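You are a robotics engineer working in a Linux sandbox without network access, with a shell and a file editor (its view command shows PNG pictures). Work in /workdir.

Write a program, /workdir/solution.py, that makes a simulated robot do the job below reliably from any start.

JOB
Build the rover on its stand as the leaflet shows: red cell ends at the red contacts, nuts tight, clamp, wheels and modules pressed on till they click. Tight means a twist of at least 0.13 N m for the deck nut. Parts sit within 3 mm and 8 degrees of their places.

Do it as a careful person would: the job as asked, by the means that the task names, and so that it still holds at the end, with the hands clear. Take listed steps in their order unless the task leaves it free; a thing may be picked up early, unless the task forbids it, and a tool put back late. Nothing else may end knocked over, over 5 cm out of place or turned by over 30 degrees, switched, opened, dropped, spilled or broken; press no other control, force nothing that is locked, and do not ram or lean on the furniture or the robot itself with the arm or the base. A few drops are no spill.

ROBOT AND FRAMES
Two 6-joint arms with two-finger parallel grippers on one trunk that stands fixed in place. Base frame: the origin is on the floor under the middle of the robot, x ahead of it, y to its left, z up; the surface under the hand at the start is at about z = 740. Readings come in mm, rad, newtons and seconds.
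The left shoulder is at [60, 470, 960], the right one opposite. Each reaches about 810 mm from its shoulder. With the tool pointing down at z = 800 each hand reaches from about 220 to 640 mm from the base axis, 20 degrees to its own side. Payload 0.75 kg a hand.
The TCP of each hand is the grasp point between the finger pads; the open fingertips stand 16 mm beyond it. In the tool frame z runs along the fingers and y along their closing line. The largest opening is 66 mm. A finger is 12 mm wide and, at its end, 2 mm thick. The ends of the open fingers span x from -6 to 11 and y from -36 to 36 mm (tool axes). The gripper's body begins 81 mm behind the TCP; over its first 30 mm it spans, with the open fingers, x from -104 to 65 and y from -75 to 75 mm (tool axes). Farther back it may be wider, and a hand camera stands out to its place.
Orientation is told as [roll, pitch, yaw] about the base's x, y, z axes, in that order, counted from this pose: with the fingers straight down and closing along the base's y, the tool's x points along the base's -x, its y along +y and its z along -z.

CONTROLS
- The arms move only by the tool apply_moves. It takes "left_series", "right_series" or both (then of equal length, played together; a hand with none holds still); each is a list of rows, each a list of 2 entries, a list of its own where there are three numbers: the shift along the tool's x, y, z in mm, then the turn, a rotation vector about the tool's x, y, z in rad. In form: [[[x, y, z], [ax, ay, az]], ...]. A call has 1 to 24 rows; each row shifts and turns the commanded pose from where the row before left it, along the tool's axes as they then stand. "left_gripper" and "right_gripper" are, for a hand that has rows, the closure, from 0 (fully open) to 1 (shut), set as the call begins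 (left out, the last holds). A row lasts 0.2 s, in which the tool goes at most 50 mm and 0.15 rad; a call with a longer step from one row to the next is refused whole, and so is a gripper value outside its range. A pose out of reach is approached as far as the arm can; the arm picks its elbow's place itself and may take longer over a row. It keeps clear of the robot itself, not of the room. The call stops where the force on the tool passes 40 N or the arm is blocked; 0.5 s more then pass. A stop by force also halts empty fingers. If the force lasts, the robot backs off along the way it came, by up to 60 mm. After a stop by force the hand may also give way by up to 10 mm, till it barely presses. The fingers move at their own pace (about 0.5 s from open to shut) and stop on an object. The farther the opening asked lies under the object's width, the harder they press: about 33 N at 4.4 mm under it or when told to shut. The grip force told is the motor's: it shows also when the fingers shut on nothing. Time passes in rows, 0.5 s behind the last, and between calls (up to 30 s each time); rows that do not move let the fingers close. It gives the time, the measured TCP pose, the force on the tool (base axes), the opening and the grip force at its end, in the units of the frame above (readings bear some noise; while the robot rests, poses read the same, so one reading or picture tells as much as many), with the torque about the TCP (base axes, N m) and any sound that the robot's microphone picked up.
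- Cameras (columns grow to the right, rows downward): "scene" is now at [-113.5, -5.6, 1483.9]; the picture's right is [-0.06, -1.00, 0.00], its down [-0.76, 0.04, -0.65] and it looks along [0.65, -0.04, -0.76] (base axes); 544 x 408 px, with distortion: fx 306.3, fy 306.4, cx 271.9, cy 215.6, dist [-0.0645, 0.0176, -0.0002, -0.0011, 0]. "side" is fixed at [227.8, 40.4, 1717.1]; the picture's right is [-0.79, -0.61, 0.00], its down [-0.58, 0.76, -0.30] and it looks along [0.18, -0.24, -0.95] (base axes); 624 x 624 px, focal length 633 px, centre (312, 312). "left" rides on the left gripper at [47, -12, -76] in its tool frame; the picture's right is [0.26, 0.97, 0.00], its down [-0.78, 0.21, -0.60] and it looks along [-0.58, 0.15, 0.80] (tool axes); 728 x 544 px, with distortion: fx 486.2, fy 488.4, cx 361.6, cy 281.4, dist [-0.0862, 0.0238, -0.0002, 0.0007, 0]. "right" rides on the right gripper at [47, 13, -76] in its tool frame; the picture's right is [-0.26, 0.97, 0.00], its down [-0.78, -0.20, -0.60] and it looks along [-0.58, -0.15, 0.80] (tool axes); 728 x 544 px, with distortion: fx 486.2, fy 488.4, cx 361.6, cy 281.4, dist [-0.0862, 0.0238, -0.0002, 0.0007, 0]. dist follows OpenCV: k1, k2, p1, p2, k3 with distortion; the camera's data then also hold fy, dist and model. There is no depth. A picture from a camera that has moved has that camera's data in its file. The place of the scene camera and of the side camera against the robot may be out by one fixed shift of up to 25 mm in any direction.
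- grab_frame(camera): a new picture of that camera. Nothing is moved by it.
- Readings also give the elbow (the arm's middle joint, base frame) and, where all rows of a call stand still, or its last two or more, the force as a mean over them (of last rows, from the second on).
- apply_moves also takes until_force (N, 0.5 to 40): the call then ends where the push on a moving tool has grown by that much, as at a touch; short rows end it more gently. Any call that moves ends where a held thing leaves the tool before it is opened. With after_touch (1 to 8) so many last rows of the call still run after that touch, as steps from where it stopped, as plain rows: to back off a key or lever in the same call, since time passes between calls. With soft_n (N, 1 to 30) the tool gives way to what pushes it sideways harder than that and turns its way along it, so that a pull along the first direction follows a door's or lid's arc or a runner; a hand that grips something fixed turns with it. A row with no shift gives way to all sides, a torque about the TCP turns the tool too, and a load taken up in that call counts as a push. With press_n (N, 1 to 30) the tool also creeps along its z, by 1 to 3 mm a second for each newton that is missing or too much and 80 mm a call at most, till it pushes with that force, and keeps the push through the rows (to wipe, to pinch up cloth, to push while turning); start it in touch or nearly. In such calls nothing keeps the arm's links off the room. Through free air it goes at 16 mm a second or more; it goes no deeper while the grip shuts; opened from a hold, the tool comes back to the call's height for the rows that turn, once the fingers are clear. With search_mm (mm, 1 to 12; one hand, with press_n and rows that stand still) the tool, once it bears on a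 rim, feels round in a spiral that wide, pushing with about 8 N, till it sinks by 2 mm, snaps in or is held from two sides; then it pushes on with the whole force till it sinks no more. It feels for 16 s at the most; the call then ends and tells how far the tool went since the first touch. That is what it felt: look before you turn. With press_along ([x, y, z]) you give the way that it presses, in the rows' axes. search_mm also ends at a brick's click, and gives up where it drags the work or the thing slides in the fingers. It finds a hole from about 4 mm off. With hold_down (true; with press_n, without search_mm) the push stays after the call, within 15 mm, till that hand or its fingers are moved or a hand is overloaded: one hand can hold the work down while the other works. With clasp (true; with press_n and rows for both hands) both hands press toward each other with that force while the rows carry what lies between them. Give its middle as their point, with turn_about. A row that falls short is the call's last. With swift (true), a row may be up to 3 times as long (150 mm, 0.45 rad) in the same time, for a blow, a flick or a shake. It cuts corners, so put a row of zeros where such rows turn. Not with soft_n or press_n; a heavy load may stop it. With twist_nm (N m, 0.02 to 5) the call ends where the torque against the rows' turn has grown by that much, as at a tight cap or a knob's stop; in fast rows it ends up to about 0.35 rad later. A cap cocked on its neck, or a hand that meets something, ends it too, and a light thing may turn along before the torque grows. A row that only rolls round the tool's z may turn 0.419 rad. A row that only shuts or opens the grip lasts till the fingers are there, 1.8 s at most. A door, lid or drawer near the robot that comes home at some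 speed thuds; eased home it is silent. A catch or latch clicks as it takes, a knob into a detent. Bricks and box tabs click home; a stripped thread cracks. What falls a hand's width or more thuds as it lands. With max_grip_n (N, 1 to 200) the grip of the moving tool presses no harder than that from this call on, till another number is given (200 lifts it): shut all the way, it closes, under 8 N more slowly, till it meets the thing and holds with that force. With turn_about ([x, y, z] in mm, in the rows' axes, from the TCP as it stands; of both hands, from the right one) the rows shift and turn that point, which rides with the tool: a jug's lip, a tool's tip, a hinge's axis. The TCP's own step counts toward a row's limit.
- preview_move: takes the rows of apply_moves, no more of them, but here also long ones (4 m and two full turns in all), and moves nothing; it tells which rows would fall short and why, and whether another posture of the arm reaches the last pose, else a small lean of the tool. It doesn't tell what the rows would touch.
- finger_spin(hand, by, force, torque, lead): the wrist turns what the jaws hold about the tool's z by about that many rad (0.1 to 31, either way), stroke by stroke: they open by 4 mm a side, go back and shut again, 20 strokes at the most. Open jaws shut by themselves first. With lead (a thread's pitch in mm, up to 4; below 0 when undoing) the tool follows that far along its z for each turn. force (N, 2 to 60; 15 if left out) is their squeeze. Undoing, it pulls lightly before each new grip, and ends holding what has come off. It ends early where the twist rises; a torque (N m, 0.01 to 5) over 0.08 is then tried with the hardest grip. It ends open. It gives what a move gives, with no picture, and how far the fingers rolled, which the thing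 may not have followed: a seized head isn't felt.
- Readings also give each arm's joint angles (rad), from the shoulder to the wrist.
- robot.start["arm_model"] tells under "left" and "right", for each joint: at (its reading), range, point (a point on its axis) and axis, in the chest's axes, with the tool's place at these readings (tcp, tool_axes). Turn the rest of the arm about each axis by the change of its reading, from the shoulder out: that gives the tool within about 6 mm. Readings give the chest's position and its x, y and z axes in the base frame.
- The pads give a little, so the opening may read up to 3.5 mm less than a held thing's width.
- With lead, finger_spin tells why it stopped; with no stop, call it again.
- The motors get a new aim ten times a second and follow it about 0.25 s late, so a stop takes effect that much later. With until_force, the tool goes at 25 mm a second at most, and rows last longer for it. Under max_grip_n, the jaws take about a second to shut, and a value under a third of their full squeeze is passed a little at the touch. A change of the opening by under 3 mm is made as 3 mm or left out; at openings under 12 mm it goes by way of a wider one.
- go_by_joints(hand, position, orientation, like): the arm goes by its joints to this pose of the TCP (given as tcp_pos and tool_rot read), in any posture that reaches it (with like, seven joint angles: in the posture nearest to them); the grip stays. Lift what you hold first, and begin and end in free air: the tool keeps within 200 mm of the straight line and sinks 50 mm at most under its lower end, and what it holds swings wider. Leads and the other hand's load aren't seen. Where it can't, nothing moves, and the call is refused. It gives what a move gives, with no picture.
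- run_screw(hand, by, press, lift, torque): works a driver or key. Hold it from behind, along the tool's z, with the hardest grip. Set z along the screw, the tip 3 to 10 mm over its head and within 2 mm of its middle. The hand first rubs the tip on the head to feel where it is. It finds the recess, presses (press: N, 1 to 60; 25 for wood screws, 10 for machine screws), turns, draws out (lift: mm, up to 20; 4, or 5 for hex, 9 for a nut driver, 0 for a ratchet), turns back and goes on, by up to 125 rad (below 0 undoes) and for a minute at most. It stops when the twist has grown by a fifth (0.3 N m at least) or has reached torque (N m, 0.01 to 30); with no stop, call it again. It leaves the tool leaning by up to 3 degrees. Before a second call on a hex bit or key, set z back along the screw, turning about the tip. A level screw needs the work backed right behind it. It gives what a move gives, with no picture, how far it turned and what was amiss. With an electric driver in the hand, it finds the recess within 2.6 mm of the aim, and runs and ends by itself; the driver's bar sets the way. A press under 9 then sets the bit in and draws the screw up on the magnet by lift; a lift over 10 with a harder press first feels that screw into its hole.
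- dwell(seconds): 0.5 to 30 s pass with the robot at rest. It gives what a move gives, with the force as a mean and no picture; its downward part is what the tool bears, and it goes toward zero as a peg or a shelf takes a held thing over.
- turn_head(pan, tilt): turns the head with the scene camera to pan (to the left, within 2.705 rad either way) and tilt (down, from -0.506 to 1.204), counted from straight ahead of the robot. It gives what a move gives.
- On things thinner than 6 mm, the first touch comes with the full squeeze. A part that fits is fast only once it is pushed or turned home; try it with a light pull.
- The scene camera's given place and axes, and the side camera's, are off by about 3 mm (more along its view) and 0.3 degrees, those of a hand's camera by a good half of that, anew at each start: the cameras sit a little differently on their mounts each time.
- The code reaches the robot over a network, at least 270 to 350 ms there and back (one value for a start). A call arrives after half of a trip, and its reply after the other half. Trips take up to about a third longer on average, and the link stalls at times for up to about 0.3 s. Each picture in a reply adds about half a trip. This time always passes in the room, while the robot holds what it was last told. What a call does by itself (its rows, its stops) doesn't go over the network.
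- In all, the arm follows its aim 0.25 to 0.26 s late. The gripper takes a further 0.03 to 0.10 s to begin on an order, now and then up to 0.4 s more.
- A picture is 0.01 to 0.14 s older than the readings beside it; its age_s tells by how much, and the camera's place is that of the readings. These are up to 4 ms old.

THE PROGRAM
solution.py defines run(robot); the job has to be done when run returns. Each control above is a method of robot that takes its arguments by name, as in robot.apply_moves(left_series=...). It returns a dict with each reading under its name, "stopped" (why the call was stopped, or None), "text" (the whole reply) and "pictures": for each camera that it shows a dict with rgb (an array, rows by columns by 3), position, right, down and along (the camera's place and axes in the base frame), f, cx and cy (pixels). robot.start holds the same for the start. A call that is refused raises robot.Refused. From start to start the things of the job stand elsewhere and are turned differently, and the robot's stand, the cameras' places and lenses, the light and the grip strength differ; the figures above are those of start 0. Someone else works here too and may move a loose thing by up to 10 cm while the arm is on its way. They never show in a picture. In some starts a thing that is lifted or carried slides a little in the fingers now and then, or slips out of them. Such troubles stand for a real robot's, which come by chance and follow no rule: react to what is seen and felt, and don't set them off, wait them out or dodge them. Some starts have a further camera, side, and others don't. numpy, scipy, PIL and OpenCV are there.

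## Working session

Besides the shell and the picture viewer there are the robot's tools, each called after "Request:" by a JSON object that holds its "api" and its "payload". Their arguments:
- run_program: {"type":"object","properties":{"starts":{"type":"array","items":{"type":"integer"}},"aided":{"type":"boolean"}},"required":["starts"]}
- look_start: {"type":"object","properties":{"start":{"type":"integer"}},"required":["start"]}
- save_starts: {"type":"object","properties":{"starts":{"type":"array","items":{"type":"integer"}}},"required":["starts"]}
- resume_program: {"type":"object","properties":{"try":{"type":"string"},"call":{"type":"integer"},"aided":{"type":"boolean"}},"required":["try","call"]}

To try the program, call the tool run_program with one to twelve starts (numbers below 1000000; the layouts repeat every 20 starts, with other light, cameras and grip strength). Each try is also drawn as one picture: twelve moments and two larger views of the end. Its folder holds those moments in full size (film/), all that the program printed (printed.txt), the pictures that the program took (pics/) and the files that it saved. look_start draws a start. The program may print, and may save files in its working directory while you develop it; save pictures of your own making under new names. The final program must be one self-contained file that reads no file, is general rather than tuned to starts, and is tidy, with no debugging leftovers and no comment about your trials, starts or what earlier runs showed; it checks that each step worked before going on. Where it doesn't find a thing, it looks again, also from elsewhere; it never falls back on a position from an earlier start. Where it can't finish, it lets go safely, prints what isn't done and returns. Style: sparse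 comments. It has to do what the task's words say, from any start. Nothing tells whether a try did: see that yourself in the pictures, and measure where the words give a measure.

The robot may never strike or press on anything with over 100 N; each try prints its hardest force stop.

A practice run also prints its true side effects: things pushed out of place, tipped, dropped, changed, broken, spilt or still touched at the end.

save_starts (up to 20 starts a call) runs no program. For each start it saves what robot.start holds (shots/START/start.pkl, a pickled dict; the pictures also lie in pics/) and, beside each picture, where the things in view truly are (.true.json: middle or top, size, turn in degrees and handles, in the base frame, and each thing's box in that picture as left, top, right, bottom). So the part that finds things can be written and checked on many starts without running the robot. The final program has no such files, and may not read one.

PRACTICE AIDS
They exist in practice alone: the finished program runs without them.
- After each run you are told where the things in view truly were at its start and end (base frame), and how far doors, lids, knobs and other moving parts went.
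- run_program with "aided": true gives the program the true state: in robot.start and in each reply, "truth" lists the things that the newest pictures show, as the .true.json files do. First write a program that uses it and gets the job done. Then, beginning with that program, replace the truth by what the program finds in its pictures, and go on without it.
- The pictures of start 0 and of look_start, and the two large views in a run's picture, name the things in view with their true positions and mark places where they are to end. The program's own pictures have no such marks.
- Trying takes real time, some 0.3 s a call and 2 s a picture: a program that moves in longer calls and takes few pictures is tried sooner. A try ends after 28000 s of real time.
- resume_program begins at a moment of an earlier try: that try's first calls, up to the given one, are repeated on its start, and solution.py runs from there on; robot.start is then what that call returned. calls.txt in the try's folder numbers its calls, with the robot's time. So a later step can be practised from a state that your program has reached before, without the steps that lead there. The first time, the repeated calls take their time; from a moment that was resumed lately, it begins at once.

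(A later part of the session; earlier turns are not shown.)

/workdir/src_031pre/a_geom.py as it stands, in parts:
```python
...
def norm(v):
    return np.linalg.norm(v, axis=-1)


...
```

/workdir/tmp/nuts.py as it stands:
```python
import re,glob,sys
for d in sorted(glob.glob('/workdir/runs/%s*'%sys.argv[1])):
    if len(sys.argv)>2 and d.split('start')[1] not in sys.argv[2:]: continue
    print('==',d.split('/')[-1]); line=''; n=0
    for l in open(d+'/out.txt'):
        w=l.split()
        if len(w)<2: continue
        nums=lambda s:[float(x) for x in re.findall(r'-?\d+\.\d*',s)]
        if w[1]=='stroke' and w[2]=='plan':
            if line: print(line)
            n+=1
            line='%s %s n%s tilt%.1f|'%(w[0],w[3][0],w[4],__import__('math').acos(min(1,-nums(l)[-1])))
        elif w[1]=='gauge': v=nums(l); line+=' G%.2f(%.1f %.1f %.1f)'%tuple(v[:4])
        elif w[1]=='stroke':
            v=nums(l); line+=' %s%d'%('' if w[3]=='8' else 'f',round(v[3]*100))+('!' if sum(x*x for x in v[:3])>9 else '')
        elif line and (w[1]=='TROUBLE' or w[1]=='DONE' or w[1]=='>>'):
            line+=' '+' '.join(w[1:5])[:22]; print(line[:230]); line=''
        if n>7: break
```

View /workdir/tmp/m.png

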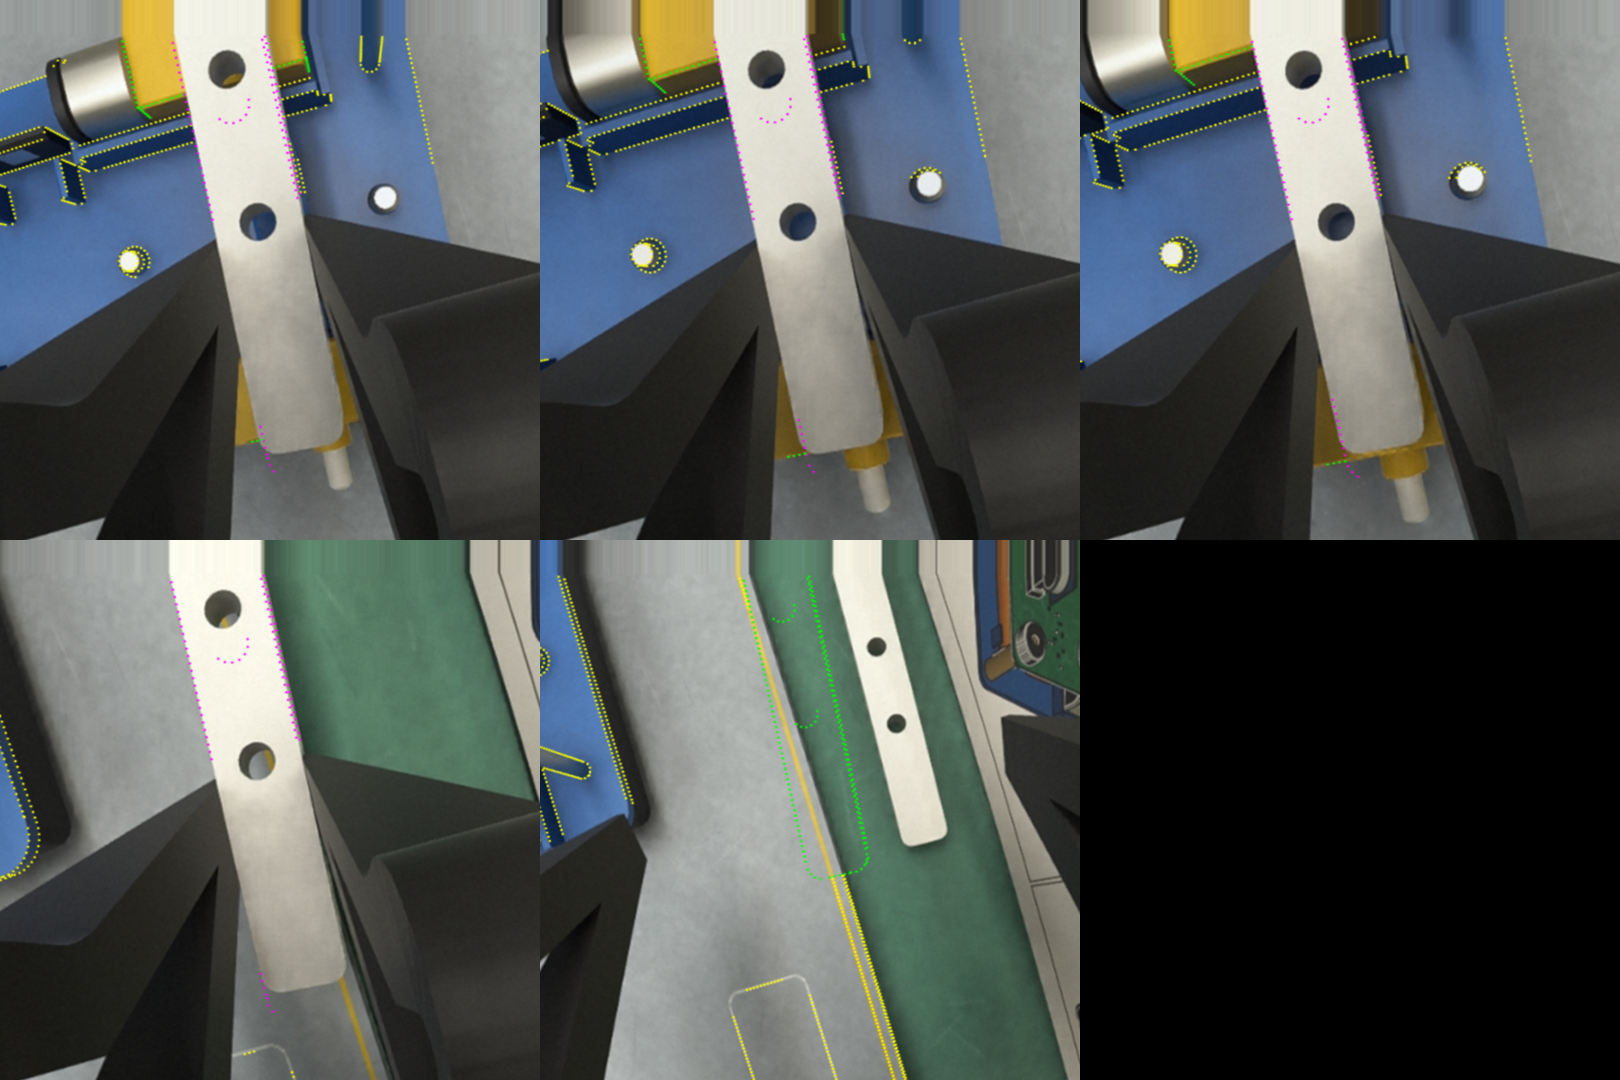

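```bash
cd /workdir && cat > tmp/seated.py <<'E'
import re,glob,sys,collections,numpy as np
S=collections.defaultdict(list)
for r in sys.argv[1:]:
  for d in sorted(glob.glob('/workdir/runs/%s_*'%r)):
    kind=None;n=0
    for l in open(d+'/out.txt'):
        m=re.match(r'\s*\d+ plan (.*?) (left|right)',l)
        if m: kind=m[1];n=0
        if '   to ' in l: n+=1
        m=re.match(r'\s*\d+ seated (\w+) \(np.float64\(([-\d.e]+)\), array\(\[(.*?)\]',l)
        if m: S[kind].append((m[1]=='True',float(m[2]),np.linalg.norm([float(x) for x in m[3].split(',')]),n))
for k,v in S.items():
    v=np.array(v); print(k,len(v),'latched %d'%v[:,0].sum(),'h',np.percentile(v[:,1],[0,10,50,90,100]).round(1),'aside',np.sort(v[:,2])[[len(v)//2,-4,-3,-2,-1]].round(1),'steps',np.sort(v[:,3])[[len(v)//2,-4,-3,-2,-1]])
E
python3 tmp/seated.py 034; python3 tmp/nuts.py 034 | sed 's/ -\?[0-9]\+!\?\( -\?[0-9]\+!\?\)* f/ .. f/' | cut -c1-170
```

```text
motor 27 latched 0 h [-1.4 -0.6  0.2  1.7  1.8] aside [0.5 1.  1.  1.1 1.1] steps [12. 19. 23. 24. 26.]
clamp 11 latched 11 h [-0.6 -0.5 -0.2  0.3  0.5] aside [0.7 0.9 0.9 1.1 1.2] steps [14. 14. 15. 16. 26.]
wheel 22 latched 22 h [-2.6 -2.4 -1.7 -0.6  0.1] aside [1.9 2.3 2.4 2.5 3.2] steps [17. 20. 20. 21. 21.]
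cell 26 latched 0 h [-0.1  0.2  0.8  2.   3.1] aside [0.7 1.  1.1 1.1 1.2] steps [11. 15. 16. 16. 17.]
spacer 47 latched 0 h [-1.1 -0.4  0.4  1.6  3.3] aside [0.6 1.4 1.4 1.9 2.3] steps [ 9. 13. 14. 15. 17.]
deck 12 latched 0 h [-0.3  0.   0.5  1.2  1.9] aside [0.7 0.7 0.9 1.1 1.8] steps [ 9. 11. 12. 13. 13.]
nut 50 latched 0 h [-1.6 -1.  -0.2  0.7  4.1] aside [0.5 2.2 2.4 3.5 3.9] steps [ 5.  8.  9. 14. 15.]
controller 11 latched 11 h [-0.5 -0.4  0.1  0.3  0.8] aside [1.3 1.5 1.5 1.7 2.2] steps [12. 12. 12. 13. 14.]
driver 15 latched 11 h [-1.1 -0.8 -0.1  2.5  9.6] aside [0.9 1.4 1.5 2.2 3.1] steps [23. 39. 81. 91. 97.]
sounder 11 latched 11 h [-1.8 -1.4 -0.5  0.8  0.8] aside [0.7 0.9 1.  1.1 1.1] steps [12. 13. 13. 14. 15.]
range sensor 12 latched 10 h [-1.6 -0.9 -0.3  9.7 17.5] aside [ 1.5  1.8  1.9  7.4 10.3] steps [17. 19. 22. 22. 34.]
== 034_start201
547 r n30 tilt0.2| G0.51(-1.2 0.4 0.2) .. f8 f12 f18 f20 f17 f6 f8 f12 f10 f8 f9 f7 f9 f9 f9 f6 f8 f10 f9! f12 f6 f18! f8 f13 f15 G0.49(1.1 0.3 0.4) DONE nut
774 r n19 tilt0.5| G0.50(0.1 -0.3 0.3) .. f-6 f-1 f14 f24 f20 f10! f14 f11 G0.51(-0.2 -0.1 0.5) DONE nut
957 r n52 tilt0.0| G0.48(0.0 0.0 0.3) .. f14 f18 f13 f16 f24! f21! f24! f22! G0.44(-0.0 -0.1 0.6) DONE nut
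1090 l n52 tilt0.0| G0.55(0.0 0.1 0.1) .. f13 f18 f17! f22 f23 f16 f19 f21! G0.47(0.0 -0.2 0.2) DONE nut
== 034_start202
768 r n19 tilt0.4| G0.50(0.7 1.2 0.3) .. f4 f13 f13 f13 f18! f17 f20 f14 G0.49(0.0 0.0 0.4) DONE nut
911 r n15 tilt0.6| G0.48(0.4 -0.9 0.2) .. f17 f12 f16 f13 f18 f15 f10 f12 G0.49(0.3 -0.2 0.5) DONE nut
1048 r n52 tilt0.0| G0.48(-0.0 0.1 0.3) .. f15 f22 f23 f23 f31! f24 f24 f25 G0.46(0.2 0.1 0.4) DONE nut
1171 r n52 tilt0.0| G0.55(0.3 0.1 0.4) .. f3 f8 f5 f3 f1 f3 f-2 f1 f-1 f3! f7 f12 f26! f25 f26 G0.53(-0.1 -0.3 0.5) DONE nut
== 034_start203
== 034_start205
492 r n22 tilt0.7| G0.46(-0.2 0.6 0.2) .. f10 f28 f20 f20 f23 f27 f24 f24 G0.46(1.6 -0.3 0.3) DONE nut
760 r n15 tilt0.6| G0.45(0.1 -0.0 0.1) .. f3 f10 f10 f21 f13 f17 f17 f16 G0.45(-0.0 -0.1 0.4) DONE nut
912 r n52 tilt0.0| G0.47(-0.0 0.0 0.3) .. f17 f19! f19! f32! f27! f25! f29! f29! G0.45(0.0 -0.0 0.5) DONE nut
== 034_start209
477 r n52 tilt0.0| G0.43(-0.1 -0.1 0.2) .. f20 f13 f13 f13 f8 f8 f8 f7 f16 f13 f12 f14 f16 f12 f15 f17 f16 G0.44(0.0 0.1 0.5) DONE nut
629 r n52 tilt0.0| G0.48(-0.1 -0.0 0.3) .. f17 f13 f12 f12 f16 f16 f14 f19 G0.45(0.1 0.1 0.5) DONE nut
800 r n53 tilt0.0| G0.46(0.0 0.0 0.4) .. f12 f23 f18 f28 f23 f19 f24 f17 G0.45(0.1 -0.1 0.6) DONE nut
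918 r n52 tilt0.0| G0.57(-0.1 -0.1 0.4) .. f13 f17 f20 f18 f19 f23 f20 f20 G0.54(0.1 -0.0 0.4) DONE nut
== 034_start210
666 r n17 tilt0.5| G0.50(0.1 0.7 0.2) .. f-6 f-7 f-9 f2 f17 f16 f16 f12 G0.51(0.3 0.7 0.5) DONE nut
804 l n18 tilt0.6| G0.50(0.1 -0.0 0.5) .. f-8 f-6 f-3 f-3 f3 f13 f22 f18! G0.49(0.1 0.3 0.6) DONE nut
920 r n52 tilt0.0| G0.54(-0.5 0.2 0.2) .. f13 f26 f20 f21 f22 f18 f25 f25 G0.51(0.1 -0.0 0.5) DONE nut
1071 l n52 tilt0.0| G0.56(0.3 0.2 0.2) .. f9! f25 f20 f21 f17 f17 f16 f18 G0.53(-0.3 -0.2 0.4) DONE nut
== 034_start211
515 r n21 tilt0.4| G0.51(0.5 -0.1 0.3) .. f7 f3 f3 f6 f8 f18 f15! f14! f19 G0.50(0.1 0.4 0.3) DONE nut
673 l n23 tilt0.3| G0.50(0.0 -0.6 0.3) .. f8 f22 f4 f10 f8 f7 f7 f12 f3 f6 f11 f13 f10 f14 f13 G0.48(-0.1 0.1 0.5) DONE nut
858 r n52 tilt0.0| G0.50(-0.1 0.1 0.3) .. f21! f22 f21 f18 f19 f21 f23 f20 G0.50(0.1 0.0 0.4) DONE nut
990 l n53 tilt0.0| G0.54(0.1 0.1 0.2) .. f13 f17 f19 f25 f17 f22 f24 f22 G0.52(-0.0 -0.1 0.4) DONE nut
== 034_start212
567 r n19 tilt0.0| G0.45(0.2 0.1 0.1) 2 4 5 4 -1 5 2 1! TROUBLE the fingers ca
613 r n19 tilt0.0| G0.43(0.7 -0.2 -0.2) .. f11 f15 f15 f19 f13 f17 f16 f17 G0.41(-0.6 -0.6 0.2) DONE nut
757 r n20 tilt0.5| G0.48(0.1 -0.4 0.3) .. f5 f7 f24 f16 f23 f12 f12! f13! f12 f8 f9! f11 f10 f11 f-6 f0 f0 f2 f4 f1 f1 f7! f-4 f1! f5 f4! f4 f5 f5 f10 G0.49(0.3 0.1 0.3)
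978 r n20 tilt0.5| G0.48(-0.2 -0.1 0.5) f15! f5 f6 f5 f6 f7 f14 f7 G0.47(0.1 0.2 0.5) DONE nut
1055 r n52 tilt0.0| G0.43(-0.0 -0.0 0.2) .. f12 f22 f23 f24 f18 f25 f20 f24 G0.44(-0.0 -0.0 0.5) DONE nut
1182 r n52 tilt0.0| G0.55(-0.2 -0.0 0.2) .. f10 f29 f22 f16 f21 f18 f14 f19 G0.54(0.2 0.1 0.3) DONE nut
== 034_start216
525 r n18 tilt0.6| G0.45(-0.1 1.4 0.2) .. f-2 f9 f2 f7! f14! f8! f9! f12! G0.46(0.1 0.1 0.5) DONE nut
660 l n18 tilt0.5| G0.45(0.5 -0.1 0.2) .. f-1 f-2 f10 f21 f16! f14 f9 f18 G0.44(-0.5 -0.3 0.2) DONE nut
802 r n52 tilt0.0| G0.49(0.8 0.5 0.3) .. f22 f23 f22 f20 f20 f23! f12! f7 G0.41(0.1 -0.2 0.7) DONE nut
943 l n52 tilt0.0| G0.54(-0.1 0.0 0.2) .. f18 f16 f18 f13! f10 f15 f17 f17 f17 G0.51(-0.0 -0.1 0.4) DONE nut
== 034_start217
532 r n52 tilt0.0| G0.47(-0.7 0.0 0.2) .. f20 f2 f16 f11 f13 f16 f14 f19 f19 G0.46(0.7 -0.4 0.3) DONE nut
677 r n23 tilt0.2| G0.52(-0.0 -0.2 0.2) .. f12 f7 f16 f13 f17 f15 f13 f6 f12 f14 f12 f15 f18 G0.51(0.1 0.2 0.2) DONE nut
851 r n52 tilt0.0| G0.43(-0.0 0.1 0.6) .. f15 f14 f17 f11 f13 f17 f16 f17 G0.41(0.1 -0.2 0.6) DONE nut
988 r n52 tilt0.0| G0.58(0.3 0.6 0.3) .. f3 f0 f2 f4 f2 f1 f2 f3 f1 f8 f20 f27 f28 G0.51(-0.1 -0.3 0.5) DONE nut
== 034_start218
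744 r n16 tilt0.5| G0.48(1.1 -0.7 0.3) .. f-10 f-9 f-5 f-3 f10 f17 f18 f20 G0.49(0.1 -0.5 0.5) DONE nut
911 l n18 tilt0.5| G0.52(0.1 -0.1 0.2) .. f5 f21 f21! f26! f20! f18 f19 f22! G0.48(-0.1 -0.1 0.5) DONE nut
1038 r n52 tilt0.0| G0.53(-0.2 -0.1 0.2) .. f18 f10 f19 f20 f24 f19 f21 f23 G0.51(0.2 0.2 0.5) DONE nut
1171 l n52 tilt0.0| G0.52(-0.1 0.1 0.3) .. f25 f23 f25 f12 f19 f17 f14 f14 f17 G0.49(0.1 -0.1 0.4) DONE nut
== 034_start219
557 r n20 tilt0.5| G0.44(-0.0 0.2 0.2) .. f7 f14 f22 f18 f20! f20! f17! f15! G0.46(0.7 -0.1 0.5) DONE nut
666 r n15 tilt0.7| G0.46(-0.2 0.1 0.2) .. f14 f11! f20! f9 f16! f6 f9 f8 G0.46(0.4 -0.3 0.4) DONE nut
851 r n52 tilt0.0| G0.46(-0.1 -0.1 0.2) .. f14 f25 f19 f26! f24 f24 f27 f27 G0.45(0.1 -0.1 0.6) DONE nut
1542 l n52 tilt0.0| G0.56(0.0 0.1 0.3) .. f2 f17 f12 f23 f13 f26 f23 f27 G0.51(-0.1 0.0 0.3) DONE nut
```

```bash
cd /workdir && ls && ls src && wc -l src/* && cat exp/r1.py && cat exp/dev.py && cat exp/cfg.json && cat build.py && cat sub.py
```

```text
ba.py
build.py
cal.py
exp
lib.py
models.py
mont.py
o.sh
parts.py
pics
py
runs
shots
show.py
solution.py
src
src_026
src_030
src_031pre
start0
sub.py
tmp
a_geom.py
b_shape.py
c_vision.py
d_arm.py
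e_kit.py
f_world.py
g_plan.py
h_bench.py
i_work.py
j_build.py
   142 src/a_geom.py
   153 src/b_shape.py
   236 src/c_vision.py
   244 src/d_arm.py
   172 src/e_kit.py
   319 src/f_world.py
   278 src/g_plan.py
   213 src/h_bench.py
   284 src/i_work.py
   405 src/j_build.py
  2446 total
def run(robot):
    try:
        w, cfg = session(robot, Builder); S = w.seats
        for i in cfg.get('steps', range(20)):
            if i == 0 and w.overreach():
                note('overreach', w.overreach()); w.persist(w.draw_near, lambda: not w.overreach()); w.parts = []; w.survey(); save(w, S, 'h')
            if i < 0: continue
            try: w.fill(S[i]); w.audit()
            except Trouble as e:
                note('GAVE UP', e)
                if not cfg.get('goon'): break
            save(w, S, i)
        note('offset', w.offset(), 'centres', [h.centre[1, 3] for h in w.hands]); w.finish()
    except Exception: note(traceback.format_exc())


import os, pickle, time, traceback, json
np.set_printoptions(precision=2, suppress=True, linewidth=220)
_T0 = time.time(); _OUT = open('out.txt', 'w') if 'runs' in os.getcwd() else None; _N = [0, 0]
def note(*a): print('%3d' % _N[0], *a, file=_OUT, flush=True)
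_NAMED = {k: v for k, v in globals().items() if isinstance(v, (Kind, Shape))}
_NAMED.update({k + '.shape': v.shape for k, v in _NAMED.items() if isinstance(v, Kind)})
class _P(pickle.Pickler):
    def persistent_id(self, o):
        if isinstance(o, _Spy): return 'robot'
        if isinstance(o, Finder): return 'finder'
        if isinstance(o, type) and o.__name__ in globals(): return 'class ' + o.__name__
        for k, v in _NAMED.items():
            if v is o: return k
class _U(pickle.Unpickler):
    def persistent_load(self, k):
        if k == 'robot': return self.robot
        if k == 'finder': return Finder()
        return globals()[k[6:]] if k.startswith('class ') else _NAMED[k]
class _Spy:
    def __init__(self, robot): self.r = robot; self.start = robot.start; self.Refused = robot.Refused; self.truth = None
    def __getattr__(self, name):
        def f(**k):
            r = getattr(self.r, name)(**k); _N[0] += 1
            if name == 'grab_frame': self.truth = r.get('truth')
            if r.get('stopped') or 'heard' in r['text']: note('  >>', name, r.get('stopped'), [l for l in r['text'].splitlines() if 'heard' in l])
            odd = [l for l in r['text'].splitlines() if re.search('short|measured|reach|could|block', l)]
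            if odd and not r.get('stopped'): note('  ?>', odd)
            return r
        return f
def save(w, S, tag):
    w._relief = (None, None); w._table = w.finder.table
    with open('state_%s.pkl' % tag, 'wb') as f: _P(f).dump((w, S, _N[0]))
    note('== saved', tag, 'call', _N[0], 'real %.0f' % (time.time() - _T0), 'cpu %.0f' % time.process_time())
_look = Bench.look
def _logged(self, hand, first=False):
    v = _look(self, hand, first); f = v.__dict__.pop('fit')
    if self.parts or f[0].share < .45: note('    look', *['%d %.2f' % (g.count, g.share) for g in f], change(ORIGIN, self.chassis.T) * [1, 1, 1, 1e3, 1e3, 1e3])
    v.call = _N[0]
    with open('views.log', 'ab') as o: pickle.dump(dict(call=_N[0], hand=hand.arm.name, T=v.T, tool=hand.tool(), width=hand.arm.width, load=hand.load and (hand.load.kind.name, hand.held), parts=[(p.kind.name, p.T, bool(p.seat)) for p in self.parts if p is not hand.load], truth=self.rig.robot.truth, base=hand.base, chassis=self.chassis.T, mount=hand.mount), o)
    return v
Bench.look = _logged
def session(robot, cls):
    spy = _Spy(robot); cfg = json.load(open('/workdir/exp/cfg.json'))
    if cfg.get('resume'):
        u = _U(open('/workdir/runs/%s/state_%s.pkl' % tuple(cfg['resume']), 'rb')); u.robot = spy; w, S, _N[0] = u.load()
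        w.finder.table = getattr(w, '_table', ORIGIN)
        w.finder.ground = Relief([(MAT, ORIGIN)] + w.bodies(*[p for p in w.parts if not p.seat]))
        for h in w.hands:
            if not hasattr(h, 'centre'): h.centre, h.meetings = ORIGIN, [0.]; h.anchor = h.anchor[0], h.anchor[1] @ h.mount
        w.stuck = False
        for old, new in zip(S, seats()):
            if not hasattr(old, 'idle'): old.idle, old.strokes = [0.], 0
            for k in ('entry', 'tip', 'push', 'slant', 'inside'): setattr(old, k, getattr(new, k))
    else:
        w = cls(Rig(spy)); S = w.seats; w.begin()
        for p in w.parts: note(p.kind.name, '%.2f' % p.merit, p.T[:3, 3], p.T[2, :3])
        note('missing', [k.name for k in w.missing()]); save(w, S, 's')
    return w, cfg
{}
import glob,sys
def source(extra=()):
    return ''.join(open(f).read() for f in sorted(glob.glob('/workdir/src/*.py'))+list(extra))
if __name__=='__main__':
    open('/workdir/solution.py','w').write(source(sys.argv[1:]).rstrip()+'\n')
def sub(f,a,b):
    f='/workdir/'+f; s=open(f).read(); assert s.count(a)==1,(f,a,s.count(a)); open(f,'w').write(s.replace(a,b))
def swap(f,start,end,new):
    f='/workdir/'+f; s=open(f).read(); i=s.index(start); j=s.index(end,i+1) if end else len(s); open(f,'w').write(s[:i]+new+s[j:])
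```

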